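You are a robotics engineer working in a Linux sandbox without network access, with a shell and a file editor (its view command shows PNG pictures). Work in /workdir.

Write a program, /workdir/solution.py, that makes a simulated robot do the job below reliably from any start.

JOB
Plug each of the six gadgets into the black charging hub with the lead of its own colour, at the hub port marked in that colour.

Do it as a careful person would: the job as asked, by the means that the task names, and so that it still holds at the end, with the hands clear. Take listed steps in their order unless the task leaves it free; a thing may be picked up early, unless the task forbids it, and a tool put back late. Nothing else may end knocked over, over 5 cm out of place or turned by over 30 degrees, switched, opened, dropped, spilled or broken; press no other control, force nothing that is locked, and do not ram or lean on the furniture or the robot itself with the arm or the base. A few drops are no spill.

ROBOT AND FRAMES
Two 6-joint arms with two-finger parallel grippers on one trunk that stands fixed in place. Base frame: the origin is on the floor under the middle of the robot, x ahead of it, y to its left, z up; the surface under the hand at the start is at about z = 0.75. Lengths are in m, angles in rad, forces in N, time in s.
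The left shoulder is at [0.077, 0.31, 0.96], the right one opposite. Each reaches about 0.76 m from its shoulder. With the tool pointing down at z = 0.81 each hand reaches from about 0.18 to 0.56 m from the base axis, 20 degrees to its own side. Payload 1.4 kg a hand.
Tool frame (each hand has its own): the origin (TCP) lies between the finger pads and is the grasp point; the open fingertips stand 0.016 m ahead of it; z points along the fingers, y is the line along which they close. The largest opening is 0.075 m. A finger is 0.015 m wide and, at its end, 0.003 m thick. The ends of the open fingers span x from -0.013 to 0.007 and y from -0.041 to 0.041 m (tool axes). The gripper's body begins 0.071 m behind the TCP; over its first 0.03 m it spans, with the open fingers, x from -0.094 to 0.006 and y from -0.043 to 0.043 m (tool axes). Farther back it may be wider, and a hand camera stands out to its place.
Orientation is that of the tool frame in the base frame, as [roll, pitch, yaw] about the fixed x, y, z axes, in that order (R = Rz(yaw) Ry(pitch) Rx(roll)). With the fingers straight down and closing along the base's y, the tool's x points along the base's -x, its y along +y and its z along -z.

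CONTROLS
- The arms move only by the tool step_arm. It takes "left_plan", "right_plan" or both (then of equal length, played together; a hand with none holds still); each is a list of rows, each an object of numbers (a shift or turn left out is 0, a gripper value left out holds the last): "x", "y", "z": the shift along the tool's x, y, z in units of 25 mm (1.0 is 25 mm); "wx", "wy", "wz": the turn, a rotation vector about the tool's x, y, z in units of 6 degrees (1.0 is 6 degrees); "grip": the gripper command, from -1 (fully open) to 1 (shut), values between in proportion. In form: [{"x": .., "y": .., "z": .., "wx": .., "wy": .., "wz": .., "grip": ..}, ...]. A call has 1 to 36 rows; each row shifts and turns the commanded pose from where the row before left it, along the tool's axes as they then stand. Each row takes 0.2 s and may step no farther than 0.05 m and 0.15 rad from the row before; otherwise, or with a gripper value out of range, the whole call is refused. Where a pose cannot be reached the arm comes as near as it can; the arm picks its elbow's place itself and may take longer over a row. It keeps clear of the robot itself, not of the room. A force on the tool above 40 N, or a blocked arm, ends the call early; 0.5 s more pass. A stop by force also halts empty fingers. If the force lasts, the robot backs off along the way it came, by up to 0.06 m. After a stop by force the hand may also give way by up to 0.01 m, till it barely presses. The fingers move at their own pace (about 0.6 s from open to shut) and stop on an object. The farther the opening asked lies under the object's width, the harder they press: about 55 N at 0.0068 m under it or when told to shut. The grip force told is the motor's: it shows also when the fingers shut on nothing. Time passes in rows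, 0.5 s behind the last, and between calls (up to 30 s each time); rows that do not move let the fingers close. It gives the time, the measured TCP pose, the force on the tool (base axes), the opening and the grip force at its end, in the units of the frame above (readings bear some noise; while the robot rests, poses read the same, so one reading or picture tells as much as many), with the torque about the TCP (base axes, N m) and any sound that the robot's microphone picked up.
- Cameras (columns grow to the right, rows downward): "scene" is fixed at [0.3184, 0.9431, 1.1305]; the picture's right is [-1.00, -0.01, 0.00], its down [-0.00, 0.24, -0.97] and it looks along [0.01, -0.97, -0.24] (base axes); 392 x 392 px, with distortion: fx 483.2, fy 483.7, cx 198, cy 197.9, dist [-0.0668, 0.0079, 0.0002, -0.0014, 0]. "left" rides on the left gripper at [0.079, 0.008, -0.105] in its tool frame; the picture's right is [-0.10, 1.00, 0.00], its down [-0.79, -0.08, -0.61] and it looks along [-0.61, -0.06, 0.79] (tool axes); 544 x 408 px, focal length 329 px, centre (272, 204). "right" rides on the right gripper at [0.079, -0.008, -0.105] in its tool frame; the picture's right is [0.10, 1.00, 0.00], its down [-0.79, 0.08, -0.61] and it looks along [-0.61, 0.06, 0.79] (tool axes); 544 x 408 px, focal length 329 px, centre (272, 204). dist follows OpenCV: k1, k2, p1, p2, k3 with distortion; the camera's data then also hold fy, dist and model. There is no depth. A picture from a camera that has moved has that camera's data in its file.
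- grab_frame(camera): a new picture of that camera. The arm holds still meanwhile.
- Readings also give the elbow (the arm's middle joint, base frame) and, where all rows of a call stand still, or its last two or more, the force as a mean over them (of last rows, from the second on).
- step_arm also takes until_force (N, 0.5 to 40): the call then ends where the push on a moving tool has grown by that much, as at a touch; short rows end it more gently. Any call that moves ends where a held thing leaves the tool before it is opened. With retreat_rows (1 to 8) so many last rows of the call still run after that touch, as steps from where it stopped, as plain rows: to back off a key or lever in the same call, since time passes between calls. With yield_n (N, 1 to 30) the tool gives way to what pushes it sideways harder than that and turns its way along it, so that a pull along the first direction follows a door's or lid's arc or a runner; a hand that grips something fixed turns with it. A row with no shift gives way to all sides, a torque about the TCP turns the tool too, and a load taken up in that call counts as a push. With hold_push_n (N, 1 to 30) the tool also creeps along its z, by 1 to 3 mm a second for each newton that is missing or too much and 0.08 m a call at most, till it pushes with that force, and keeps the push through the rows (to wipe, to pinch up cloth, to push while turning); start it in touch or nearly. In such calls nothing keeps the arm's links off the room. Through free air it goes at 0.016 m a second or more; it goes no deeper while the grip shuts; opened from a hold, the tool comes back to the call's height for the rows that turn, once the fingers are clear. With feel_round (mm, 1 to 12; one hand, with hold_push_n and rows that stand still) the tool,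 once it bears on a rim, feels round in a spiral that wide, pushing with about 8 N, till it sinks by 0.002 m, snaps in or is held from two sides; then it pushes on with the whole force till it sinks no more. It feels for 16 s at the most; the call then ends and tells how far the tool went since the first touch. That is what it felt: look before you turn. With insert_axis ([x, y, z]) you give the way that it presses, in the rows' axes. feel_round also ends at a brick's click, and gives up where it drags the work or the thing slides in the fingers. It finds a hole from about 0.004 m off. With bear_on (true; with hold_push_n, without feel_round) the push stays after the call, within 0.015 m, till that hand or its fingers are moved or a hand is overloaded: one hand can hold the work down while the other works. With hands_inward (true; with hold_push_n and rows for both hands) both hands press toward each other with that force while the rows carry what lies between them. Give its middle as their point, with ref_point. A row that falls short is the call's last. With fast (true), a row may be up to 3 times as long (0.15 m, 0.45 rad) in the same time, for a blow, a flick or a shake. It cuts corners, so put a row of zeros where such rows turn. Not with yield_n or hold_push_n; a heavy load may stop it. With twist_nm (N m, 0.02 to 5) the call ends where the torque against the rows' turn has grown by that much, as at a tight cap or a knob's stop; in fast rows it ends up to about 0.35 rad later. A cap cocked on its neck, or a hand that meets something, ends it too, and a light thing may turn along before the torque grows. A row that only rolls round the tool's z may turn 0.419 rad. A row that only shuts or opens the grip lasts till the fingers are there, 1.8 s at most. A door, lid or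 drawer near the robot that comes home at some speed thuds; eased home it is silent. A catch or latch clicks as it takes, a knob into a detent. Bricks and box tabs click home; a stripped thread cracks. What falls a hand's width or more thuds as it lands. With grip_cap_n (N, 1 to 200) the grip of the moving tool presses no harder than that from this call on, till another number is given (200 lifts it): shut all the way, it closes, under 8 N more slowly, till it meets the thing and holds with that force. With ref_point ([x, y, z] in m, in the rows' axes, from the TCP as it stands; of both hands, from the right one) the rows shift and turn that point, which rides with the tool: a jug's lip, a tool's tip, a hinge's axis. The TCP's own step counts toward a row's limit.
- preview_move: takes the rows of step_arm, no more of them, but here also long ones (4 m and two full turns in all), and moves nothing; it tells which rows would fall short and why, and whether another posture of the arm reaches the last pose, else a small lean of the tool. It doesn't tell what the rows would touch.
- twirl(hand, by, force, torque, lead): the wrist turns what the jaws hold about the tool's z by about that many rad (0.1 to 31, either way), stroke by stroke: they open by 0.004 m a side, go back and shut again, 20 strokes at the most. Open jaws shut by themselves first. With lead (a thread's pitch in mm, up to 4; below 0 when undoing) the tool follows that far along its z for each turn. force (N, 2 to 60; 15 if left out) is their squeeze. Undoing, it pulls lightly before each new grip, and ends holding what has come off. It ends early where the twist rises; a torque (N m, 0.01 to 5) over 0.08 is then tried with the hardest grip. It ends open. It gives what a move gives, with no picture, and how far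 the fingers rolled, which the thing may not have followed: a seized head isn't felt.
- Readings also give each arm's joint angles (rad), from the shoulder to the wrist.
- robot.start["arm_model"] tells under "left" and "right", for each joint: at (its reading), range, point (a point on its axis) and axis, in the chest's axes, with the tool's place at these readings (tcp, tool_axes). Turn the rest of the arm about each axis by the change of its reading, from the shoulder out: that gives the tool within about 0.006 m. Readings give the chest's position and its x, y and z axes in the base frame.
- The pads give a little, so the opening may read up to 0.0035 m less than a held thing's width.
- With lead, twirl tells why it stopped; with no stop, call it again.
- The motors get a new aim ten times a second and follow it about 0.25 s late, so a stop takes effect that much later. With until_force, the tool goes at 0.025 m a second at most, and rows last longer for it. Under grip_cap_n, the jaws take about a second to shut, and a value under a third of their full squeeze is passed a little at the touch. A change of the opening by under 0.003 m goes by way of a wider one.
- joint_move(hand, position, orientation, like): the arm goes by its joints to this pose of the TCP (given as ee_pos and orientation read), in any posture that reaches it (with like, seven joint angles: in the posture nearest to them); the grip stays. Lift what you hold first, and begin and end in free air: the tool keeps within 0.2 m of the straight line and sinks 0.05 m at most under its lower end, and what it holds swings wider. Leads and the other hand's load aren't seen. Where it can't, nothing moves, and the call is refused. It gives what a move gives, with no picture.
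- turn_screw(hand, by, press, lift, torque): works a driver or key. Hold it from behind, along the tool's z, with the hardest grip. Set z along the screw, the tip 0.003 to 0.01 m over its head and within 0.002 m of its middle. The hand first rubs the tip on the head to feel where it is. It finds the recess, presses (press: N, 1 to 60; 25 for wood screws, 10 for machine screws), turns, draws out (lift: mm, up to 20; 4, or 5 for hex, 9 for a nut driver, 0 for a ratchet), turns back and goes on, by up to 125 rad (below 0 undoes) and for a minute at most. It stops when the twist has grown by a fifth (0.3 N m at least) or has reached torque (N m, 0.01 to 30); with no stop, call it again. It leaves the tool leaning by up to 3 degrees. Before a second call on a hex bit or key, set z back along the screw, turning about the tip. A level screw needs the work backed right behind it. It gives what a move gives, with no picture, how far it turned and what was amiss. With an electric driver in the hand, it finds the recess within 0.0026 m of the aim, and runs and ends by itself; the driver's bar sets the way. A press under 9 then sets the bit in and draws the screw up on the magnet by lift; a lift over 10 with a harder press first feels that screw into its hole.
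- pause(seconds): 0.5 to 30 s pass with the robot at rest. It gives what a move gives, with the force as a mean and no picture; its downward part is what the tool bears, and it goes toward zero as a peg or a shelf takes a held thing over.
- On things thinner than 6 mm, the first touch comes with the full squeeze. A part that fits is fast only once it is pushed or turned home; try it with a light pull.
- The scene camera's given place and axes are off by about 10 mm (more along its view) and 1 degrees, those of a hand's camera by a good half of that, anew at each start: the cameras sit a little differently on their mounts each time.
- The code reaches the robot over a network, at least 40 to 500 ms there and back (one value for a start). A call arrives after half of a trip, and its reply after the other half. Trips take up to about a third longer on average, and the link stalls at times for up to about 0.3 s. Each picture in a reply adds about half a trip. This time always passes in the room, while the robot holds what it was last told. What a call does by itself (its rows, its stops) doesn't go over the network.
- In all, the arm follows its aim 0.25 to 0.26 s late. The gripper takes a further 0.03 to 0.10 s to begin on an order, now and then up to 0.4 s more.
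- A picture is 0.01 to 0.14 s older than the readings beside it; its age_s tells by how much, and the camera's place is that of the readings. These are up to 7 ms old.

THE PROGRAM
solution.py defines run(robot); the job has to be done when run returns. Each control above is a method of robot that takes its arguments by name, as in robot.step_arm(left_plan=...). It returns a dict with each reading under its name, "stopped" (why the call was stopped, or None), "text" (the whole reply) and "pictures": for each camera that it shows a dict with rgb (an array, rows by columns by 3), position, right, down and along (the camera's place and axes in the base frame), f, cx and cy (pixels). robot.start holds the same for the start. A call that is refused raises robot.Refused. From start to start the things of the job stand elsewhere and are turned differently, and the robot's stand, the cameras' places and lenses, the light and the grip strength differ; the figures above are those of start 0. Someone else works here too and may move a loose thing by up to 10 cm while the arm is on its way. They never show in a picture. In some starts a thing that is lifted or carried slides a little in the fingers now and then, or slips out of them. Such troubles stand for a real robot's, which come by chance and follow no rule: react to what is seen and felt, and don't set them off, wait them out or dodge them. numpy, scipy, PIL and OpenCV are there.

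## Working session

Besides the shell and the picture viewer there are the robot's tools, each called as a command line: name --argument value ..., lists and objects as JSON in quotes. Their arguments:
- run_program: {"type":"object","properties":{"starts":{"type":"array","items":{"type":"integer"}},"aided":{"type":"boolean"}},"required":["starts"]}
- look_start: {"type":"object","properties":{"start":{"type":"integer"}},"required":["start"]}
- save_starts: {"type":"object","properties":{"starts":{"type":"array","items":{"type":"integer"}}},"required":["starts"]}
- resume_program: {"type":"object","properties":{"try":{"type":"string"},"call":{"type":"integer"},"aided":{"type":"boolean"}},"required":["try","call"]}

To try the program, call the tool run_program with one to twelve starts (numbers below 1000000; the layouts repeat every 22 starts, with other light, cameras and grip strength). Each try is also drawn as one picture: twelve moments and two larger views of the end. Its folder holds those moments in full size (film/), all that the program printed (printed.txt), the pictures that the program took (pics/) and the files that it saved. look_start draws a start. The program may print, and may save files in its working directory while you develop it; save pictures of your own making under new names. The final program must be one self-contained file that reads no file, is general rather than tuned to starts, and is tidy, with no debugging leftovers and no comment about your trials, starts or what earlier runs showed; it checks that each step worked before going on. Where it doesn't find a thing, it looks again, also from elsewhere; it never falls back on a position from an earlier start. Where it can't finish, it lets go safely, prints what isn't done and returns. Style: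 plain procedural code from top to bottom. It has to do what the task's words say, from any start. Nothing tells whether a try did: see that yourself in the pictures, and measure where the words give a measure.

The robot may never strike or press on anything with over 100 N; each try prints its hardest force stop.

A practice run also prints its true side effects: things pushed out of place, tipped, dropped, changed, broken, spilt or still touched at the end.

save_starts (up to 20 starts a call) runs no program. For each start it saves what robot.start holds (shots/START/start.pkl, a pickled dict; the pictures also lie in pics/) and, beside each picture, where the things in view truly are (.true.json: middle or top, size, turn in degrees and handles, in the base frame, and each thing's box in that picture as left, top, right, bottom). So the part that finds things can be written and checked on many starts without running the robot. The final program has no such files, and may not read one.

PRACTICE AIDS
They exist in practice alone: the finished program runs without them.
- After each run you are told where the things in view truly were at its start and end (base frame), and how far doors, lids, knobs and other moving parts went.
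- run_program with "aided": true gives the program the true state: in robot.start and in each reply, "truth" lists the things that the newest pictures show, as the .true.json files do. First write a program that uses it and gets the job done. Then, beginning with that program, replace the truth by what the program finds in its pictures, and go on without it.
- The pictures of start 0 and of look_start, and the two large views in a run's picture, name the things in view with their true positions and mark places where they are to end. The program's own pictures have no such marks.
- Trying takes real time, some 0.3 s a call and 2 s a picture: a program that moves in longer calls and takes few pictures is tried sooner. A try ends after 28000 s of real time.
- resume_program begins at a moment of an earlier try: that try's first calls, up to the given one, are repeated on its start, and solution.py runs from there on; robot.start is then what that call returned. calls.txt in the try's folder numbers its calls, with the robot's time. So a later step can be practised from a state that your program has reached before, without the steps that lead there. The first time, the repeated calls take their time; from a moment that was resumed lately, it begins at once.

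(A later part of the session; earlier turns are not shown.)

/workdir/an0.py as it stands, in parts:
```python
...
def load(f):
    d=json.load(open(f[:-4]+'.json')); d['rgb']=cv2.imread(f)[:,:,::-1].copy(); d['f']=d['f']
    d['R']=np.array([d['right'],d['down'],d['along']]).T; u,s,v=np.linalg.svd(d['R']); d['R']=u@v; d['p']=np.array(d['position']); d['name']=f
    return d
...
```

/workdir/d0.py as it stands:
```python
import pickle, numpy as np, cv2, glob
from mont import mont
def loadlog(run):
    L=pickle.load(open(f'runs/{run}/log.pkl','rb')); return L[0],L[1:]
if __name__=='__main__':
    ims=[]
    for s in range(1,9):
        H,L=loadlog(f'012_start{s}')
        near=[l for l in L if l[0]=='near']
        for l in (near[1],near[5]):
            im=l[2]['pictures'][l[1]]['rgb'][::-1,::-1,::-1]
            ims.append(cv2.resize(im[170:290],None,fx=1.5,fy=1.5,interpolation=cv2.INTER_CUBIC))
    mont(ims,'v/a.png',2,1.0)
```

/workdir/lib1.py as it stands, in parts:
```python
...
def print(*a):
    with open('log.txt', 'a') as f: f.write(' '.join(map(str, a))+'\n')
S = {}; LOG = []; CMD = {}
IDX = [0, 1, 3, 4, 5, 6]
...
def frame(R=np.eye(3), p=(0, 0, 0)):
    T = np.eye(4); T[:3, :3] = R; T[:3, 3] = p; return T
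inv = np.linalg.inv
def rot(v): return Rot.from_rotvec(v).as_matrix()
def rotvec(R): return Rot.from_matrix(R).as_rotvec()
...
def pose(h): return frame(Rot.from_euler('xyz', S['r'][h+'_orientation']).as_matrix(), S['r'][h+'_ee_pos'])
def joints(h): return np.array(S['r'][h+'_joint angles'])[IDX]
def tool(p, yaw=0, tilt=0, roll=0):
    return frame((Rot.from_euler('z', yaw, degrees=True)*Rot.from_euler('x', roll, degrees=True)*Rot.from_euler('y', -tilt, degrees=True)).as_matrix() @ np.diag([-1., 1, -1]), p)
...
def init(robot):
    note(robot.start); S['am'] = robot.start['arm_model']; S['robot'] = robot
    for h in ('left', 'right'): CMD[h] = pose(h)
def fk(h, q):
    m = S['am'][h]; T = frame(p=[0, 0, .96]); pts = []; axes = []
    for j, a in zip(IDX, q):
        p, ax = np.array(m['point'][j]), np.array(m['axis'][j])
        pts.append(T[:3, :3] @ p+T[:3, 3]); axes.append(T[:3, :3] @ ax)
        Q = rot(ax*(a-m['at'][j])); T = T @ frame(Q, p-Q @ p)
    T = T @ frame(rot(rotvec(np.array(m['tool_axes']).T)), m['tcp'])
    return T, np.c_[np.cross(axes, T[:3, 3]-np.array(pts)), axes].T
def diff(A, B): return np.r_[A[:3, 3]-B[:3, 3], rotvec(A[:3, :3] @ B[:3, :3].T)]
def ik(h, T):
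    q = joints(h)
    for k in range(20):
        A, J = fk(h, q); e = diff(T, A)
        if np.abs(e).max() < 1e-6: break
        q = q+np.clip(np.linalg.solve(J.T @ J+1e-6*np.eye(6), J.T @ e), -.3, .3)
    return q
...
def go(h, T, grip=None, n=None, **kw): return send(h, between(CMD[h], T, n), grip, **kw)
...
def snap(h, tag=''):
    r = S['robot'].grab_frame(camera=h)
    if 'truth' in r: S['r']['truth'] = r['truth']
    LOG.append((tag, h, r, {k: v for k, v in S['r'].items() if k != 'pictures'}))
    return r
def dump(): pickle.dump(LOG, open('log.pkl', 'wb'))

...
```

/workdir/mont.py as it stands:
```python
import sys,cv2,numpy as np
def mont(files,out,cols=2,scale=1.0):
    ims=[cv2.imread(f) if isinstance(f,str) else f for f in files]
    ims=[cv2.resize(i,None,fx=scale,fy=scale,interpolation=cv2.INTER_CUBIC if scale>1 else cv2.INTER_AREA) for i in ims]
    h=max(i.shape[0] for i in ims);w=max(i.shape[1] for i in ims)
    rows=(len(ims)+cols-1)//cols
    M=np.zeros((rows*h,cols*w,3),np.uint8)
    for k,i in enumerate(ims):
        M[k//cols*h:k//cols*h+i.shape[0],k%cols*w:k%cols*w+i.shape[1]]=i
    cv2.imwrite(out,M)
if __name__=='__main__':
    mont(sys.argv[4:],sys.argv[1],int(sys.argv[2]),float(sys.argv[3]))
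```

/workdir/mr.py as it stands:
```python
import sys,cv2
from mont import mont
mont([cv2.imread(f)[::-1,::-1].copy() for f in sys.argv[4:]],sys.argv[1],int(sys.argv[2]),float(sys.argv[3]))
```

View /workdir/v/a.png

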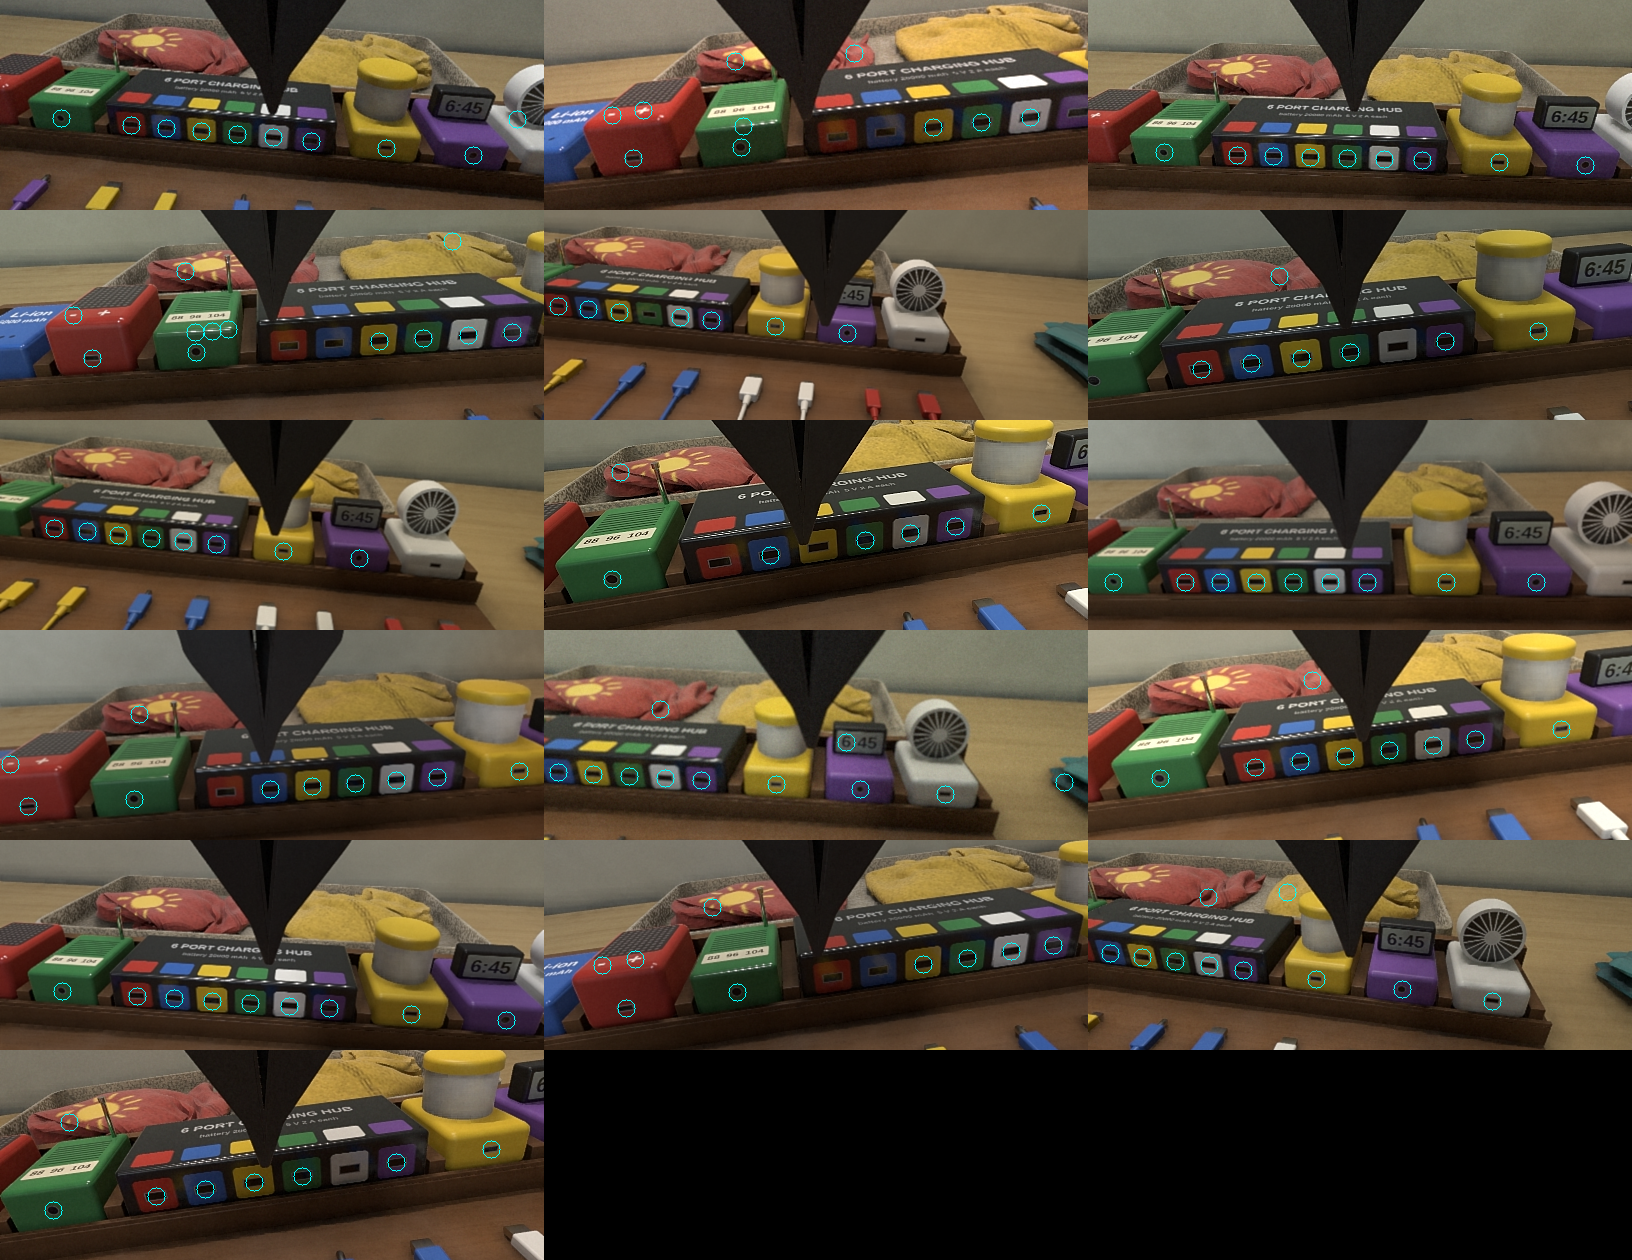

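```bash
cd /workdir && cat > d3.py <<'EOF'
from d0 import *; import lib1; from lib1 import frame,rot,rotvec,inv,Rot,fk,IDX,S,diff
from scipy.optimize import least_squares
import sys
D=pickle.load(open('det.pkl','rb'))
PORT={('purple','hub'):-.0825,('white','hub'):-.0495,('green','hub'):-.0165,('yellow','hub'):.0165,('blue','hub'):.0495,('red','hub'):.0825,('white','g'):-.3,('purple','g'):-.225,('yellow','g'):-.15,('green','g'):.15,('red','g'):.225,('blue','g'):.3}
def cam(p):
    R=np.array([p['right'],p['down'],p['along']]).T; return frame(rot(rotvec(R)),p['position'])
def proj(C,P,f=329.3,k1=0,c=(0,0)):
    q=(P-C[:3,3])@C[:3,:3]; u=q[...,:2]/q[...,2:]
    return u*(1+k1*(u**2).sum(-1,keepdims=True))*f+[271.5+c[0],203.5+c[1]]
def views(s):
    H,L=loadlog(f'012_start{s}'); B=H[1]; S['am']=H[2]; V={'left':[],'right':[]}
    for l,d in zip(L,D[s]):
        h=l[1]; S['r']=l[3]; T=lib1.pose(h); C=cam(l[2]['pictures'][h]); q=lib1.ik(h,T)
        P={k:(B@[0,y,0.038,1])[:3] for k,y in PORT.items()}
        pairs=[(k,p,p-proj(C,P[k])) for c,p,*_ in d for k in P if k[0]==c and np.linalg.norm(p-proj(C,P[k]))<110]
        best=[]
        for a in pairs:
            for b in pairs:
                if a[1][0]-b[1][0]>40:
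                    za,zb=[complex(*proj(C,P[t[0]])) for t in (a,b)]; wa,wb=complex(*a[1]),complex(*b[1])
                    if za==zb: continue
                    g=(wa-wb)/(za-zb)
                    if abs(g-1)>0.25: continue
                    inl=[t for t in pairs if abs((e:=(wa+g*(complex(*proj(C,P[t[0]]))-za)-complex(*t[1]))/(wa-wb)*abs(wa-wb)).imag)<2 and abs(e.real)<15]
                    if len(inl)>len(best): best=inl
        if len(best)>=3 or (len(best)==2 and len(pairs)==2): V[h].append(dict(tag=l[0],T=T,q=q,qr=lib1.joints(h),M=inv(T)@C,keys=[t[0] for t in best],P=np.array([P[t[0]] for t in best]),uv=np.array([t[1] for t in best]),rgb=l[2]['pictures'][h]['rgb'],w=l[3][h+'_grip_width']))
    return B,V
def model(h,v,x):
    T,J=fk(h,v['q']); g=-J[2]   # torque of 1 N at the tcp
    T=fk(h,v['q']+x[:6]+x[16:22]*g)[0]
    return frame(rot(x[25:28]),x[22:25])@T@frame(p=x[6:9])@v['M']@frame(rot(x[9:12]))
def fit(h,Vh,sig):
    def res(z):
        x=z*sig
        return np.r_[np.concatenate([(proj(model(h,v,x),v['P'],329.3*(1+x[12]),x[13],x[14:16])-v['uv']).ravel() for v in Vh])/0.5,z]
    r=least_squares(res,np.zeros(len(sig)),loss='soft_l1',f_scale=2); return r.x*sig,r.fun[:-len(sig)].reshape(-1,2)*0.5
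if __name__=='__main__':
  np.set_printoptions(precision=1)
  for s in range(1,9):
    B,V=views(s)
    for h in V:
        for name,sig in (('off',[.05]*6+[.005]*3+[.01]*3+[1e-9]*16),('lens',[.05]*6+[.005]*3+[.01]*3+[.02,.05,3,3]+[1e-9]*12),('all',[.05]*6+[.005]*3+[.01]*3+[.02,.05,3,3]+[.05]*6+[.004]*3+[.005]*3)):
            x,e=fit(h,V[h],np.array(sig))
            print(s,h[0],name,len(e),'rms %.2f %.2f'%tuple(np.sqrt((e**2).mean(0))),*(['q',np.degrees(x[:6]),'m',x[6:9]*1e3,np.degrees(x[9:12]),'f%.3f k%.3f'%tuple(x[12:14]),x[14:16]] if name=='lens' else []))
EOF
python3 d3.py
```

```text
1 l off 73 rms 3.72 6.14
1 l lens 73 rms 3.67 6.17 q [-1.3  0.8 -0.6  1.9  1.2  1.7] m [  0.8 -14.9  -5. ] [0.4 0.4 0.8] f0.023 k-0.008 [-3.6 -2.5]
1 l all 73 rms 3.42 6.09
1 r off 88 rms 2.12 1.42
1 r lens 88 rms 1.76 1.45 q [-3.   2.1 -1.6  3.5 -3.6 -2.2] m [  5.   10.3 -16.8] [ 2.1  0.6 -0.4] f0.042 k-0.009 [  8.8 -11.7]
1 r all 88 rms 0.83 0.40
2 l off 83 rms 1.24 0.79
2 l lens 83 rms 1.21 0.72 q [-0.3  1.4 -1.1  0.5  0.1  2.6] m [  5.7   2.6 -14.2] [0.1 0.1 0. ] f0.020 k0.008 [ 1.7 -0.7]
2 l all 83 rms 1.06 0.63
2 r off 91 rms 1.13 0.67
2 r lens 91 rms 1.02 0.60 q [ 0.2  0.9 -0.4 -0.8 -1.3  1.7] m [-1.  -8.8 -4.7] [-1.2 -0.2  0.1] f-0.012 k-0.007 [-4.3  6.1]
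2 r all 91 rms 0.61 0.39
3 l off 86 rms 1.08 0.61
3 l lens 86 rms 1.08 0.60 q [ 0.3  0.8 -1.   0.1 -0.1 -0.8] m [-5.  -3.6  8. ] [-0.2 -0.1  0.1] f-0.000 k-0.001 [ 0.7 -3.7]
3 l all 86 rms 0.89 0.33
3 r off 82 rms 1.88 0.68
3 r lens 82 rms 1.66 0.71 q [-0.3  1.  -0.8  1.7  1.1 -0. ] m [-0.5  9.3 -6.2] [1.3 0.8 0.6] f0.027 k0.009 [ 6.2 -6.8]
3 r all 82 rms 1.13 0.60
4 l off 79 rms 2.02 1.34
4 l lens 79 rms 1.71 1.19 q [-2.   1.4 -1.1  2.1 -3.1 -5.3] m [ -9.  -15.4   1.3] [ 3.7 -0.7  0.1] f0.022 k-0.002 [ -9.8 -23. ]
4 l all 79 rms 0.80 0.57
4 r off 82 rms 1.18 0.55
4 r lens 82 rms 0.83 0.59 q [-1.1  2.  -1.4  1.8  0.1 -0.6] m [  1.9  10.2 -17.4] [0.3 0.6 0.1] f0.014 k0.001 [ 7.1 -0.1]
4 r all 82 rms 0.60 0.33
5 l off 100 rms 2.47 3.27
5 l lens 100 rms 2.34 3.27 q [ 1.8  0.1 -0.5 -1.3  1.6  1.4] m [  4.6   9.4 -19.4] [-1.2 -0.4 -0.9] f0.008 k-0.006 [7.1 2.2]
5 l all 100 rms 2.04 3.11
5 r off 95 rms 1.46 1.29
5 r lens 95 rms 1.31 1.21 q [-0.2  2.6 -1.6  0.1 -3.7  3.4] m [-11.1 -20.6 -20.8] [-0.5  0.4  1.1] f0.009 k-0.006 [-6.7  6.8]
5 r all 95 rms 0.44 0.28
6 l off 89 rms 2.64 1.24
6 l lens 89 rms 2.09 1.25 q [-2.   2.3 -1.7  3.1 -1.4 -2.1] m [  9.2 -10.5 -25.1] [ 2.8 -0.8 -0.2] f0.052 k0.000 [-12.6 -14.9]
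6 l all 89 rms 0.85 0.34
6 r off 86 rms 1.08 0.66
6 r lens 86 rms 1.03 0.67 q [-0.3  0.9 -0.8  1.2  0.6  1.9] m [ 0.3 -0.6 -6.4] [-0.1  0.5  0.5] f0.016 k0.002 [ 0.4 -2.1]
6 r all 86 rms 0.96 0.47
7 l off 81 rms 1.25 0.67
7 l lens 81 rms 1.15 0.62 q [-0.9  1.3 -1.   1.2 -0.2 -2.2] m [ 2.6 -5.2 -7.6] [-0.5 -0.   0.7] f0.023 k0.004 [-2. -1.]
7 l all 81 rms 0.91 0.51
7 r off 90 rms 0.83 0.72
7 r lens 90 rms 0.79 0.71 q [-1.   1.7 -1.3  1.3 -1.8  0.6] m [-6.7 -3.5 -7.7] [-0.5  0.4  0.3] f0.010 k-0.004 [-1.5  2.5]
7 r all 90 rms 0.80 0.37
8 l off 86 rms 3.61 3.12
8 l lens 86 rms 2.69 3.07 q [-1.7  2.2 -1.6  3.6 -0.2 -2.7] m [ -5.7 -15.1 -10.2] [ 6.8 -0.8 -0.3] f0.074 k-0.004 [-11.8 -39.2]
8 l all 86 rms 2.04 2.83
8 r off 86 rms 0.89 0.67
8 r lens 86 rms 0.86 0.68 q [-2.1  2.1 -1.8  3.2 -1.8  0.3] m [-0.6 -0.5 -8.1] [-0.2  0.9  0.2] f0.010 k-0.001 [1.9 0.1]
8 r all 86 rms 0.71 0.41
```

```bash
cd /workdir && cat > d4.py <<'EOF'
from d3 import *
np.set_printoptions(precision=1)
def model(h,v,x):
    T=fk(h,v['q']+x[:6]+x[16:22]*v['g']+x[28:34]*v['dir'])[0]
    sh=np.array([0.06,0.3*(1 if h=='left' else -1),0.92])
    return frame(p=sh)@frame(rot(x[25:28]),x[22:25])@frame(p=-sh)@T@frame(p=x[6:9])@v['M']@frame(rot(x[9:12]))
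def pj(h,v,x): return proj(model(h,v,x),v['P'],329.3*(1+x[12]),x[13],x[14:16])
def fit(h,Vh,sig):
    act=np.flatnonzero(sig)
    def X(z): x=np.zeros(len(sig)); x[act]=z*sig[act]; return x
    def res(z): return np.r_[np.concatenate([(pj(h,v,X(z))-v['uv']).ravel() for v in Vh])/0.5,z]
    r=least_squares(res,np.zeros(len(act)),loss='soft_l1',f_scale=2,max_nfev=15); return X(r.x),r.fun[:-len(act)].reshape(-1,2)*0.5
def sg(lens=0,grav=0,base=0,back=0): return np.array([.05]*6+[.005]*3+[.01]*3+[.02*lens,.05*lens,3*lens,3*lens]+[.1*grav]*6+[.005*base]*3+[.01*base]*3+[.003*back]*6)
def prep(s):
    B,V=views(s)
    for h in V:
        prev=None
        for v in V[h]:
            T,J=fk(h,v['q']); v['g']=-J[2]
            d=diff(T,prev['T']) if prev else np.zeros(6)
            v['dir']=np.clip(np.linalg.solve(J,d)/0.004,-1,1); prev=v
        x,e=fit(h,V[h],sg(1,1,1,1))
        for v in V[h]:
            ok=np.linalg.norm(pj(h,v,x)-v['uv'],axis=1)<2; v['P']=v['P'][ok]; v['uv']=v['uv'][ok]; v['keys']=[k for k,o in zip(v['keys'],ok) if o]
    return B,V
def job(s):
    B,V=prep(s); out=[]
    for h in V:
        o=f'{s} {h[0]} '
        for name,sig in (('off',sg()),('grav',sg(0,1)),('base',sg(0,0,1)),('base+back',sg(0,0,1,1)),('+grav',sg(0,1,1,1)),('all',sg(1,1,1,1))):
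            x,e=fit(h,V[h],sig); o+=name+' %.2f %.2f|'%tuple(np.sqrt((e**2).mean(0)))
        out+=[o,f"   q{np.degrees(x[:6])} m{x[6:9]*1e3}{np.degrees(x[9:12])} f{x[12]:.3f} k{x[13]:.3f} g{x[16:22]*1e3} b{x[22:25]*1e3}{np.degrees(x[25:28])} bl{x[28:]*1e3}"]
        for v in V[h]: v['C']=model(h,v,x); v['f']=329.3*(1+x[12]); v['c']=x[14:16]
    pickle.dump((B,V),open(f'v/ba{s}.pkl','wb'))
    return '\n'.join(out)
if __name__=='__main__':
    from multiprocessing import Pool
    for o in Pool(2).imap(job,range(1,9)): print(' '.join(o.split(' ')).replace('  ',' '))
EOF
OMP_NUM_THREADS=1 python3 d4.py
```

```text
1 l off 1.83 0.89|grav 1.71 0.99|base 0.95 0.60|base+back 0.49 0.26|+grav 0.47 0.50|all 0.41 0.15|
  q[ 0.8 -0.2 0.5 2.2 1.9 3.1] m[-1.9 -6.1 -1.6][0.1 0.6 0.5] f-0.003 k0.002 g[ 0. 24. -6.8 4.9 -7.7 -1.1] b[13.7 1.5 -1.1][-0.4 -0.1 -0. ] bl[-2.1 -1.4 -0.9 -0.5 -1.3 -1.5]
1 r off 2.03 1.49|grav 2.02 0.90|base 0.88 0.57|base+back 0.44 0.29|+grav 0.47 0.25|all 0.32 0.17|
  q[-0.8 -0.1 0.  2.8 -2.6 -0.8] m[ 6.2 0.8 -5.5][-0.4 -0.1 -0.1] f-0.002 k0.001 g[ 0.  24.3 31.1 -9.4 112.3 -0.1] b[14.4 -0.9 0.1][-0. -0.2 -0. ] bl[-2.4 -0.2 0.6 0.7 -0.1 -0.1]
2 l off 1.24 0.79|grav 1.10 0.73|base 1.05 0.65|base+back 0.47 0.24|+grav 0.41 0.19|all 0.39 0.18|
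  q[ 0.1 -0.3 0. -0.7 0.3 2.6] m[ 5.4 -3.3 -7.9][0.2 0.5 0.4] f0.004 k0.002 g[ 0.  37.7 14.5 -17.3  5.  -2.1] b[1.4 3.9 1.1][-0.2 -0.2 -0. ] bl[-2.2 -1.2 -0.6 0.1 -0.4 0.3]
2 r off 1.13 0.67|grav 1.15 0.45|base 0.64 0.52|base+back 0.40 0.32|+grav 0.35 0.23|all 0.30 0.23|
  q[-0.7 -0.9 0.2 -1.5 -2.  1. ] m[ 3.7 1.1 -3.6][-0.4 -0.5 -0.4] f0.004 k-0.002 g[-0. 32.5 -1.7 8.9 71.  0.8] b[-4.2 -1.3 -0. ][-0.2 0.1 -0. ] bl[-2.5 -0.2 -0. -0.4 -1.6 -0.4]
3 l off 1.08 0.61|grav 0.96 0.35|base 0.96 0.55|base+back 0.45 0.30|+grav 0.38 0.18|all 0.33 0.19|
  q[-0.  0.1 -0.5 -1.1 -0.3 -1.1] m[-6.7 -8.  4.4][-0.  0.1 0.3] f0.000 k-0.001 g[ -0.  18.8  12.3 -47. -148.1  0.8] b[-2.7 0.1 -0.3][0.1 0.1 0. ] bl[-1.9 -0.4 0.1 0. -0.8 -1.1]
3 r off 1.88 0.68|grav 1.44 0.66|base 1.16 0.69|base+back 0.33 0.27|+grav 0.30 0.20|all 0.22 0.18|
  q[0.2 0.3 1.1 0.8 1.1 0.8] m[-0.9 6.4 -3.5][ 0.1 -0.1 -0.2] f0.005 k-0.001 g[ 0.  24.9 -62.2 21.3 -69.4 -3. ] b[ 6.1 -0.4 0.7][ 0.3 -0.2 0. ] bl[-2.3 -0.3 0.7 0.5 0.4 -0.2]
4 l off 2.02 1.34|grav 1.80 0.99|base 0.92 0.77|base+back 0.44 0.42|+grav 0.47 0.27|all 0.38 0.27|
  q[-0.3 -0.4 0.2 1.6 -1.9 -3.7] m[-7.1 -6.8 6.2][ 0. -0.5 -0. ] f0.001 k0.001 g[ -0.  30.8 -2.7 35.6 -65.3 -3. ] b[10.3 2.1 0.1][ 0. -0.2 0. ] bl[-1.9 -0.8 0.4 0.8 -1.1 -0.5]
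4 r off 1.18 0.55|grav 1.00 0.42|base 0.70 0.45|base+back 0.67 0.31|+grav 0.56 0.24|all 0.50 0.23|
  q[-0.2 -0.7 0.4 1.4 0.4 -0. ] m[ 2.6  5.6 -12.9][-0.1 0.1 -0.2] f0.004 k0.001 g[ 0.  45.4 -9.1 -19.2 34.4 -1.8] b[ 7. -0.7 -1.2][ 0. -0. -0.] bl[-0.4 -0.7 -0.2 0.2 0.5 0.8]
5 l off 1.71 0.88|grav 1.50 0.43|base 1.20 0.52|base+back 0.42 0.28|+grav 0.39 0.28|all 0.34 0.24|
  q[ 0.4 -0.2 0.6 -3.9 0.8 0.5] m[ 3.2 -5.3 -14.6][-0.2 -0.1 0.1] f0.004 k-0.001 g[ 0. 28.1 12.4 0.5 23. -0.5] b[-10.  2.5  6.7][-0.2 -0.4 -0. ] bl[-2.6 -1. -0.8 -0.2 -1.5 0.5]
5 r off 1.46 1.29|grav 1.16 0.86|base 0.52 0.42|base+back 0.43 0.31|+grav 0.33 0.18|all 0.31 0.17|
  q[-1.3 -0.5 0.4 -2.4 -5.2 2.4] m[-2.3 -1.9 -7.9][ 0. -0.5 -0.2] f0.001 k0.002 g[ -0.  42.8  0.1  3.6 -43.3 -0.6] b[-4.9 -8.2 3.9][-0.6 -0.2 -0.1] bl[-1.6 -1.2 -1. -0.5 -1.9 -1. ]
6 l off 2.64 1.24|grav 2.59 0.83|base 0.90 0.60|base+back 0.42 0.35|+grav 0.60 0.20|all 0.46 0.20|
  q[ 0.4 0.4 0.4 2.3 -0.1 -0.1] m[ 8.6  1.5 -10. ][ 0.3 -0.2 -0.2] f0.000 k0.002 g[ -0.  26.6 -20.4 62.2 57.5 -0.9] b[15.1 3.9 2.1][-0.1 -0.6 -0. ] bl[-2.4 -0.7 -0.1 -0.3 -1.1 -1.4]
6 r off 1.08 0.66|grav 1.03 0.51|base 0.94 0.56|base+back 0.32 0.28|+grav 0.29 0.25|all 0.28 0.25|
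  q[ 0.3 -0.3 0.4 0.3 0.7 2.2] m[ 0.4 -0.2 -2.6][-0.2 0.1 0.2] f0.001 k-0.002 g[ 0.  25. -13.2 -4.8 25.8 -2.5] b[ 4. -1.9 0.2][ 0.1 -0.1 0. ] bl[-2.4 -0.5 0.1 0.2 -0.8 -0.6]
7 l off 1.25 0.67|grav 1.08 0.62|base 0.94 0.49|base+back 0.43 0.26|+grav 0.33 0.23|all 0.28 0.21|
  q[ 0.1 -0.  0.3 -0.2 0.5 -1.8] m[ 1.7 -3.3 -0.3][-0.2 0.3 0.6] f-0.001 k0.004 g[ -0.  31.9 27.3 -34.4 -12.8 -3.4] b[ 5. -0.1 2.7][-0.3 -0.4 -0. ] bl[-1.4 -1.1 -0.7 -0.1 0.5 0.7]
7 r off 0.83 0.72|grav 0.83 0.49|base 0.82 0.52|base+back 0.41 0.21|+grav 0.38 0.12|all 0.35 0.13|
  q[-0.5 0.5 0.2 -0.6 -1.8 0.6] m[-2.8 1. -1.7][-0. -0.1 -0. ] f-0.001 k-0.002 g[ -0.  18.2 20.9 -41.4 -28.5 -0.2] b[ 2.5 -3.3 3.6][ 0. -0.4 -0. ] bl[-2.5 -0.3 -0. -0.1 -0.8 -0.6]
8 l off 3.23 1.45|grav 3.26 0.97|base 0.75 0.52|base+back 0.50 0.34|+grav 0.44 0.20|all 0.39 0.19|
  q[ 0.1 -0.9 0.3 3.6 0.9 -0.8] m[-6.2 -4.1 -0.9][ 0.2 -0.3 -0. ] f0.008 k-0.001 g[ 0.  46.2 -18.5 -14.7 -16.2 -0.2] b[16. -1.1 -4.2][ 0.1 0.1 -0. ] bl[-1.6 -0.3 0.3 0.4 -1.5 -0.6]
8 r off 0.89 0.67|grav 0.81 0.52|base 0.72 0.48|base+back 0.48 0.28|+grav 0.47 0.24|all 0.46 0.22|
  q[-1. -0.5 -0.1 3.3 -1.8 0.8] m[ 1.2 -2.8 -5.2][-0.1 0.2 0.2] f0.006 k-0.002 g[ -0.  34.4 -36.4 44.2 38.  9. ] b[ 8.8 -2.7 -3.9][-0.3 0.2 -0. ] bl[-2. -0.5 0.5 0.8 -1.8 -0.3]
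```

```bash
cd /workdir && cat lib1.py > solution.py && cat >> solution.py <<'EOF'
def run(robot):
    init(robot); LOG.append(('B',None,S['am'],{k:v for k,v in robot.start.items()}))
    for h,s in (('left',1),('right',-1)):
        go(h,tool([0.42,s*0.33,1.02],0,60),grip=0.075); snap(h,'f')
        for w in (0.06,0.035,0.012,0):
            go(h,CMD[h],grip=w); snap(h,'f')
    go('right',tool([0.42,-0.02,0.95],0,30),grip=0.012)
    for x in (0.40,0.42,0.44):
        go('left',tool([x,0.06,1.0],-75,35),grip=0.075); snap('left','side')
    dump()
EOF
```

```text
(no output)
```

run_program --starts '[1,4,5,6]' --aided true

```text
start 1: the program ran to its end; ended at 21 s after 27 calls; force stops 0; side effects: none; picture: runs/013_start1/film.png
truly, at the start (base frame, m): blue lead middle [0.306, -0.114, 0.766]; blue usb plug middle [0.421, -0.136, 0.768], turned -89.0 degrees; blue small plug middle [0.42, -0.086, 0.768], turned -89.0 degrees; red lead middle [0.312, -0.334, 0.766]; red usb plug middle [0.427, -0.356, 0.768], turned -89.0 degrees; red small plug middle [0.424, -0.306, 0.768], turned -89.0 degrees; green lead middle [0.298, 0.216, 0.766]; green usb plug middle [0.413, 0.194, 0.768], turned -89.0 degrees; green small plug middle [0.412, 0.244, 0.768], turned -89.0 degrees; yellow lead middle [0.304, -0.004, 0.766]; yellow usb plug middle [0.417, 0.024, 0.768], turned -89.0 degrees; yellow small plug middle [0.417, -0.026, 0.768], turned -89.0 degrees; purple lead middle [0.301, 0.106, 0.766]; purple usb plug middle [0.415, 0.134, 0.768], turned -89.0 degrees; purple small plug middle [0.416, 0.084, 0.768], turned -89.0 degrees; white lead middle [0.309, -0.224, 0.766]
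truly, at the end (base frame, m): blue lead middle [0.306, -0.114, 0.766]; blue usb plug middle [0.421, -0.136, 0.768], turned -89.0 degrees; blue small plug middle [0.42, -0.086, 0.768], turned -89.0 degrees; red lead middle [0.312, -0.334, 0.766]; red usb plug middle [0.427, -0.356, 0.768], turned -89.0 degrees; red small plug middle [0.424, -0.306, 0.768], turned -89.0 degrees; green lead middle [0.298, 0.216, 0.766]; green usb plug middle [0.413, 0.194, 0.768], turned -89.0 degrees; green small plug middle [0.412, 0.244, 0.768], turned -89.0 degrees; yellow lead middle [0.304, -0.004, 0.766]; yellow usb plug middle [0.417, 0.024, 0.768], turned -89.0 degrees; yellow small plug middle [0.417, -0.026, 0.768], turned -89.0 degrees; purple lead middle [0.301, 0.106, 0.766]; purple usb plug middle [0.415, 0.134, 0.768], turned -89.0 degrees; purple small plug middle [0.416, 0.084, 0.768], turned -89.0 degrees; white lead middle [0.309, -0.224, 0.766]

start 4: the program ran to its end; ended at 21 s after 27 calls; force stops 0; side effects: none; picture: runs/013_start4/film.png
truly, at the start (base frame, m): blue lead middle [0.339, -0.019, 0.766]; blue usb plug middle [0.453, -0.041, 0.768], turned -89.0 degrees; blue small plug middle [0.453, 0.009, 0.768], turned -89.0 degrees; red lead middle [0.344, -0.239, 0.766]; red usb plug middle [0.459, -0.261, 0.768], turned -89.0 degrees; red small plug middle [0.456, -0.211, 0.768], turned -89.0 degrees; green lead middle [0.331, 0.311, 0.766]; green usb plug middle [0.446, 0.289, 0.768], turned -89.0 degrees; green small plug middle [0.445, 0.339, 0.768], turned -89.0 degrees; yellow lead middle [0.336, 0.091, 0.766]; yellow usb plug middle [0.45, 0.119, 0.768], turned -89.0 degrees; yellow small plug middle [0.45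, 0.069, 0.768], turned -89.0 degrees; purple lead middle [0.333, 0.201, 0.766]; purple usb plug middle [0.447, 0.229, 0.768], turned -89.0 degrees; purple small plug middle [0.449, 0.179, 0.768], turned -89.0 degrees; white lead middle [0.341, -0.129, 0.766]
truly, at the end (base frame, m): blue lead middle [0.339, -0.019, 0.766]; blue usb plug middle [0.453, -0.041, 0.768], turned -89.0 degrees; blue small plug middle [0.453, 0.009, 0.768], turned -89.0 degrees; red lead middle [0.344, -0.239, 0.766]; red usb plug middle [0.459, -0.261, 0.768], turned -89.0 degrees; red small plug middle [0.456, -0.211, 0.768], turned -89.0 degrees; green lead middle [0.331, 0.311, 0.766]; green usb plug middle [0.446, 0.289, 0.768], turned -89.0 degrees; green small plug middle [0.445, 0.339, 0.768], turned -89.0 degrees; yellow lead middle [0.336, 0.091, 0.766]; yellow usb plug middle [0.45, 0.119, 0.768], turned -89.0 degrees; yellow small plug middle [0.45, 0.069, 0.768], turned -89.0 degrees; purple lead middle [0.333, 0.201, 0.766]; purple usb plug middle [0.447, 0.229, 0.768], turned -89.0 degrees; purple small plug middle [0.449, 0.179, 0.768], turned -89.0 degrees; white lead middle [0.341, -0.129, 0.766]

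start 5: the program ran to its end; ended at 22 s after 27 calls; force stops 0; side effects: none; picture: runs/013_start5/film.png
truly, at the start (base frame, m): blue lead middle [0.293, -0.071, 0.766]; blue usb plug middle [0.407, -0.096, 0.768], turned -90.0 degrees; blue small plug middle [0.408, -0.046, 0.768], turned -90.0 degrees; red lead middle [0.293, -0.291, 0.766]; red usb plug middle [0.408, -0.315, 0.768], turned -90.0 degrees; red small plug middle [0.407, -0.266, 0.768], turned -90.0 degrees; green lead middle [0.293, 0.259, 0.766]; green usb plug middle [0.407, 0.234, 0.768], turned -90.0 degrees; green small plug middle [0.407, 0.284, 0.768], turned -90.0 degrees; yellow lead middle [0.293, 0.039, 0.766]; yellow usb plug middle [0.407, 0.064, 0.768], turned -90.0 degrees; yellow small plug middle [0.406, 0.014, 0.768], turned -90.0 degrees; purple lead middle [0.293, 0.149, 0.766]; purple usb plug middle [0.407, 0.174, 0.768], turned -90.0 degrees; purple small plug middle [0.407, 0.124, 0.768], turned -90.0 degrees; white lead middle [0.293, -0.181, 0.766]
truly, at the end (base frame, m): blue lead middle [0.293, -0.071, 0.766]; blue usb plug middle [0.407, -0.096, 0.768], turned -90.0 degrees; blue small plug middle [0.408, -0.046, 0.768], turned -90.0 degrees; red lead middle [0.293, -0.291, 0.766]; red usb plug middle [0.408, -0.315, 0.768], turned -90.0 degrees; red small plug middle [0.407, -0.266, 0.768], turned -90.0 degrees; green lead middle [0.293, 0.259, 0.766]; green usb plug middle [0.407, 0.234, 0.768], turned -90.0 degrees; green small plug middle [0.407, 0.284, 0.768], turned -90.0 degrees; yellow lead middle [0.293, 0.039, 0.766]; yellow usb plug middle [0.407, 0.064, 0.768], turned -90.0 degrees; yellow small plug middle [0.406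, 0.014, 0.768], turned -90.0 degrees; purple lead middle [0.293, 0.149, 0.766]; purple usb plug middle [0.407, 0.174, 0.768], turned -90.0 degrees; purple small plug middle [0.407, 0.124, 0.768], turned -90.0 degrees; white lead middle [0.293, -0.181, 0.766]

start 6: the program ran to its end; ended at 24 s after 27 calls; force stops 0; side effects: none; picture: runs/013_start6/film.png
truly, at the start (base frame, m): blue lead middle [0.31, 0.026, 0.766]; blue usb plug middle [0.424, 0.002, 0.768], turned -90.0 degrees; blue small plug middle [0.424, 0.052, 0.768], turned -90.0 degrees; red lead middle [0.311, -0.194, 0.766]; red usb plug middle [0.426, -0.218, 0.768], turned -90.0 degrees; red small plug middle [0.424, -0.168, 0.768], turned -90.0 degrees; green lead middle [0.307, 0.356, 0.766]; green usb plug middle [0.422, 0.332, 0.768], turned -90.0 degrees; green small plug middle [0.422, 0.382, 0.768], turned -90.0 degrees; yellow lead middle [0.309, 0.136, 0.766]; yellow usb plug middle [0.423, 0.162, 0.768], turned -90.0 degrees; yellow small plug middle [0.422, 0.112, 0.768], turned -90.0 degrees; purple lead middle [0.308, 0.246, 0.766]; purple usb plug middle [0.422, 0.272, 0.768], turned -90.0 degrees; purple small plug middle [0.423, 0.222, 0.768], turned -90.0 degrees; white lead middle [0.31, -0.084, 0.766]
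truly, at the end (base frame, m): blue lead middle [0.31, 0.026, 0.766]; blue usb plug middle [0.424, 0.002, 0.768], turned -90.0 degrees; blue small plug middle [0.424, 0.052, 0.768], turned -90.0 degrees; red lead middle [0.311, -0.194, 0.766]; red usb plug middle [0.426, -0.218, 0.768], turned -90.0 degrees; red small plug middle [0.424, -0.168, 0.768], turned -90.0 degrees; green lead middle [0.307, 0.356, 0.766]; green usb plug middle [0.422, 0.332, 0.768], turned -90.0 degrees; green small plug middle [0.422, 0.382, 0.768], turned -90.0 degrees; yellow lead middle [0.309, 0.136, 0.766]; yellow usb plug middle [0.423, 0.162, 0.768], turned -90.0 degrees; yellow small plug middle [0.422, 0.112, 0.768], turned -90.0 degrees; purple lead middle [0.308, 0.246, 0.766]; purple usb plug middle [0.422, 0.272, 0.768], turned -90.0 degrees; purple small plug middle [0.423, 0.222, 0.768], turned -90.0 degrees; white lead middle [0.31, -0.084, 0.766]
```

```bash
cd /workdir; cat runs/013*/log.txt; cat > d5.py <<'EOF'
from d3 import *
ims=[]
for s in (1,4,5,6):
    H,L=loadlog(f'013_start{s}')
    for l in L[:10]:
        h=l[1]; S['r']=l[3]; T=lib1.pose(h); C=cam(l[2]['pictures'][h]); w=l[3][h+'_grip_width']
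        if s==1: print(w,end=' ')
        if 0.02<w<0.07: continue
        im=l[2]['pictures'][h]['rgb'][:,:,::-1]
        for y in ((w/2,-w/2) if w>0.02 else (0,)):
            u=proj(C,(T@[0.007,y,0.016,1])[:3]).astype(int)
            ims.append(cv2.resize(np.clip(im[u[1]-25:u[1]+45,u[0]-35:u[0]+35][::-1,::-1]*1.5,0,255).astype(np.uint8),None,fx=3,fy=3,interpolation=cv2.INTER_CUBIC))
mont(ims,'v/a.png',8,1.0)
EOF
python3 d5.py; python3 mr.py v/b.png 3 1.0 $(ls runs/013_start4/pics/*left.png | tail -3)
```

```text
     ['left hand out of reach, approached as far as the arm can: row 12 (row 12: the arm would meet the other arm; short by 0.01 m and 0.052 rad)']
     ['left hand out of reach, approached as far as the arm can: row 1 (row 1: the arm would meet the other arm; short by 0.023 m and 0.052 rad)']
     ['left hand out of reach, approached as far as the arm can: row 1 (row 1: the arm would meet the other arm; short by 0.021 m and 0.035 rad)']
     ['left hand out of reach, approached as far as the arm can: row 12 (row 12: the arm would meet the other arm; short by 0.009 m and 0.035 rad)']
     ['left hand out of reach, approached as far as the arm can: row 1 (row 1: the arm would meet the other arm; short by 0.022 m and 0.052 rad)']
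     ['left hand out of reach, approached as far as the arm can: row 1 (row 1: the arm would meet the other arm; short by 0.019 m and 0.035 rad)']
     ['left hand out of reach, approached as far as the arm can: row 12 (row 12: the arm would meet the other arm; short by 0.011 m and 0.052 rad)']
     ['left hand out of reach, approached as far as the arm can: row 1 (row 1: the arm would meet the other arm; short by 0.022 m and 0.07 rad)']
     ['left hand out of reach, approached as far as the arm can: row 1 (row 1: the arm would meet the other arm; short by 0.019 m and 0.035 rad)']
     ['left hand out of reach, approached as far as the arm can: row 12 (row 12: the arm would meet the other arm; short by 0.007 m and 0.035 rad)']
     ['left hand out of reach, approached as far as the arm can: row 1 (row 1: the arm would meet the other arm; short by 0.02 m and 0.035 rad)']
     ['left hand out of reach, approached as far as the arm can: row 1 (row 1: the arm would meet the other arm; short by 0.02 m and 0.017 rad)']
0.075 0.06 0.035 0.012 0.0 0.075 0.06 0.035 0.012 0.0 
```

View /workdir/v/a.png

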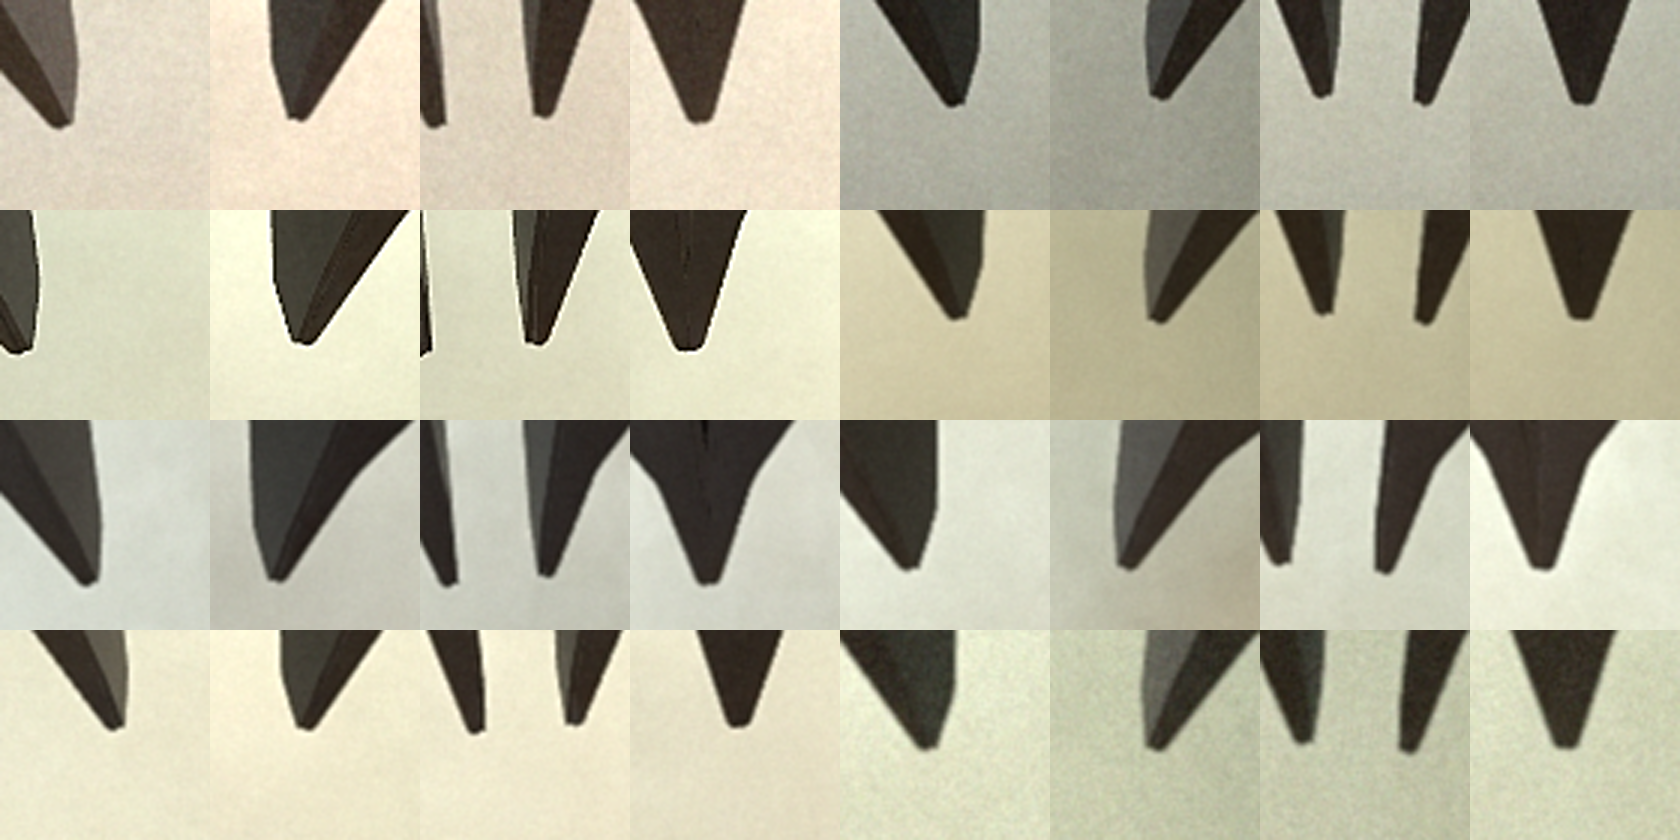

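View /workdir/v/b.png

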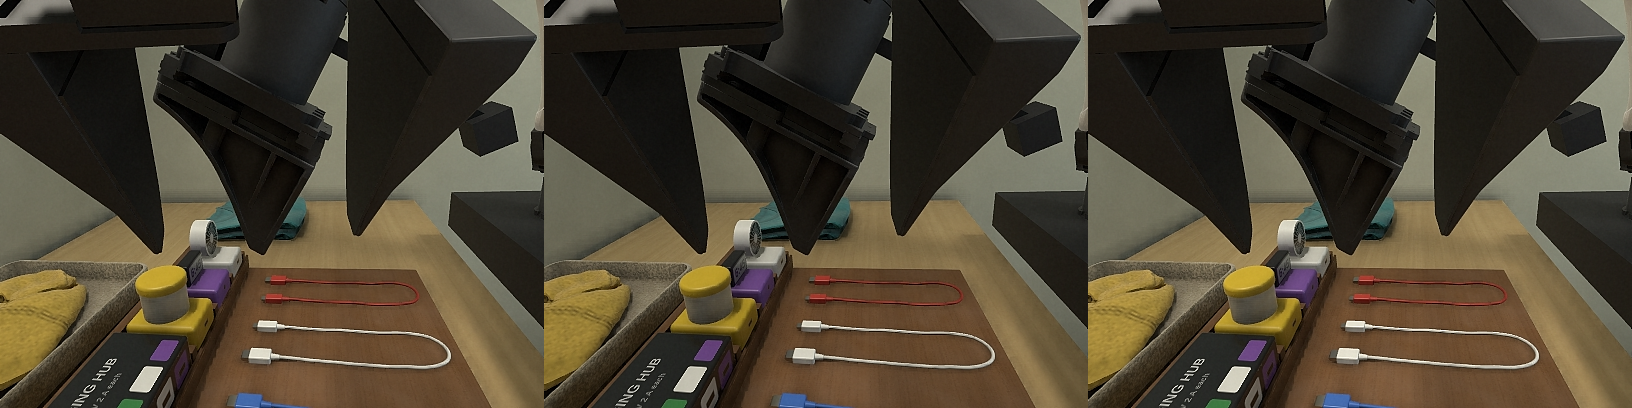

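```bash
cd /workdir; cat > d6.py <<'EOF'
from d3 import *
def patch(rgb,C,o,a,b,na,nb,f=329.3,c=(0,0)):
    P=o+np.arange(-na,na+1)[None,:,None]*a+np.arange(-nb,nb+1)[:,None,None]*b
    return cv2.remap(rgb,proj(C,P,f,0,c).astype(np.float32),None,cv2.INTER_LINEAR)
if __name__=='__main__':
  A={}; PL={}
  for s in range(1,9):
    B,V=pickle.load(open(f'v/ba{s}.pkl','rb')); H,L=loadlog(f'012_start{s}')
    for h in V:
        for v in V[h]:
            if v['tag']=='near':
                for k,P in zip(v['keys'],v['P']): A.setdefault(k,[]).append(patch(v['rgb'],v['C'],P,-B[:3,1]*1e-4,-B[:3,2]*1e-4,130,100,v['f'],v['c']))
  ims=[]
  for k in A:
    im=np.clip(np.median(A[k],0)[:,:,::-1]*1.5,0,255).astype(np.uint8).copy()
    im[100,::10]=255; im[::10,130]=255; ims.append(im)
  mont(ims,'v/a.png',6,1.0)
  # fingertips
  for s in (1,4,5,6):
    H,L=loadlog(f'013_start{s}')
    for ls in (L[:3],L[5:8]):
        obs=[]
        for l in ls:
            h=l[1]; S['r']=l[3]; T=lib1.pose(h); M=inv(T)@cam(l[2]['pictures'][h]); w=l[3][h+'_grip_width']
            g=l[2]['pictures'][h]['rgb'].mean(2).astype(np.float32)
            for sg in (1,-1):
                o=np.array([0.007,sg*w/2,0.016]); a=np.array([0,1e-4,0]); b=np.array([0.866e-4,0,0.5e-4])
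                if obs and w<0.07: o=o+off
                n=250 if w>0.07 else 100
                p=patch(g,M,o,a,b,n,n); m=p<np.percentile(p,[3,70]).mean()
                rows=np.flatnonzero(m.sum(1)>12); r=rows.max(); c=np.flatnonzero(m[r-4]).mean()
                P=o+(c-n)*a+(r-n)*b; obs.append((sg,w,proj(M,P)))
                if w>0.07: off=P-o
        f=lambda x:np.concatenate([proj(frame(p=x[:3])@M@frame(rot([0,0,x[3]])),np.array([0.007,sg*(w/2+x[4]),0.016]))-u for sg,w,u in obs])
        r=least_squares(f,np.zeros(5),x_scale=0.001); print(s,h,r.x*1e3,np.abs(r.fun).max().round(2))
EOF
python3 d6.py
```

```text
1 left [ 0.643  -4.361   2.2677  9.8063  1.6042] 0.15
1 right [ 7.4689  0.5062 -3.4391 10.8097  1.5371] 0.11
4 left [-6.5254 -6.4174  9.9043  6.4296  1.3343] 0.69
4 right [ 6.5692  1.0153 -3.7603 -8.6956  1.3804] 0.17
5 left [  2.5962  -3.6257 -12.464    9.5794   1.5166] 0.2
5 right [-1.4644 -4.2786 -2.654   9.9877  1.4516] 0.14
6 left [ 9.8308  1.525  -6.0195 -0.4437  1.5411] 0.12
6 right [ 1.9997 -1.0957  1.0996 -0.478   1.5672] 0.16
```

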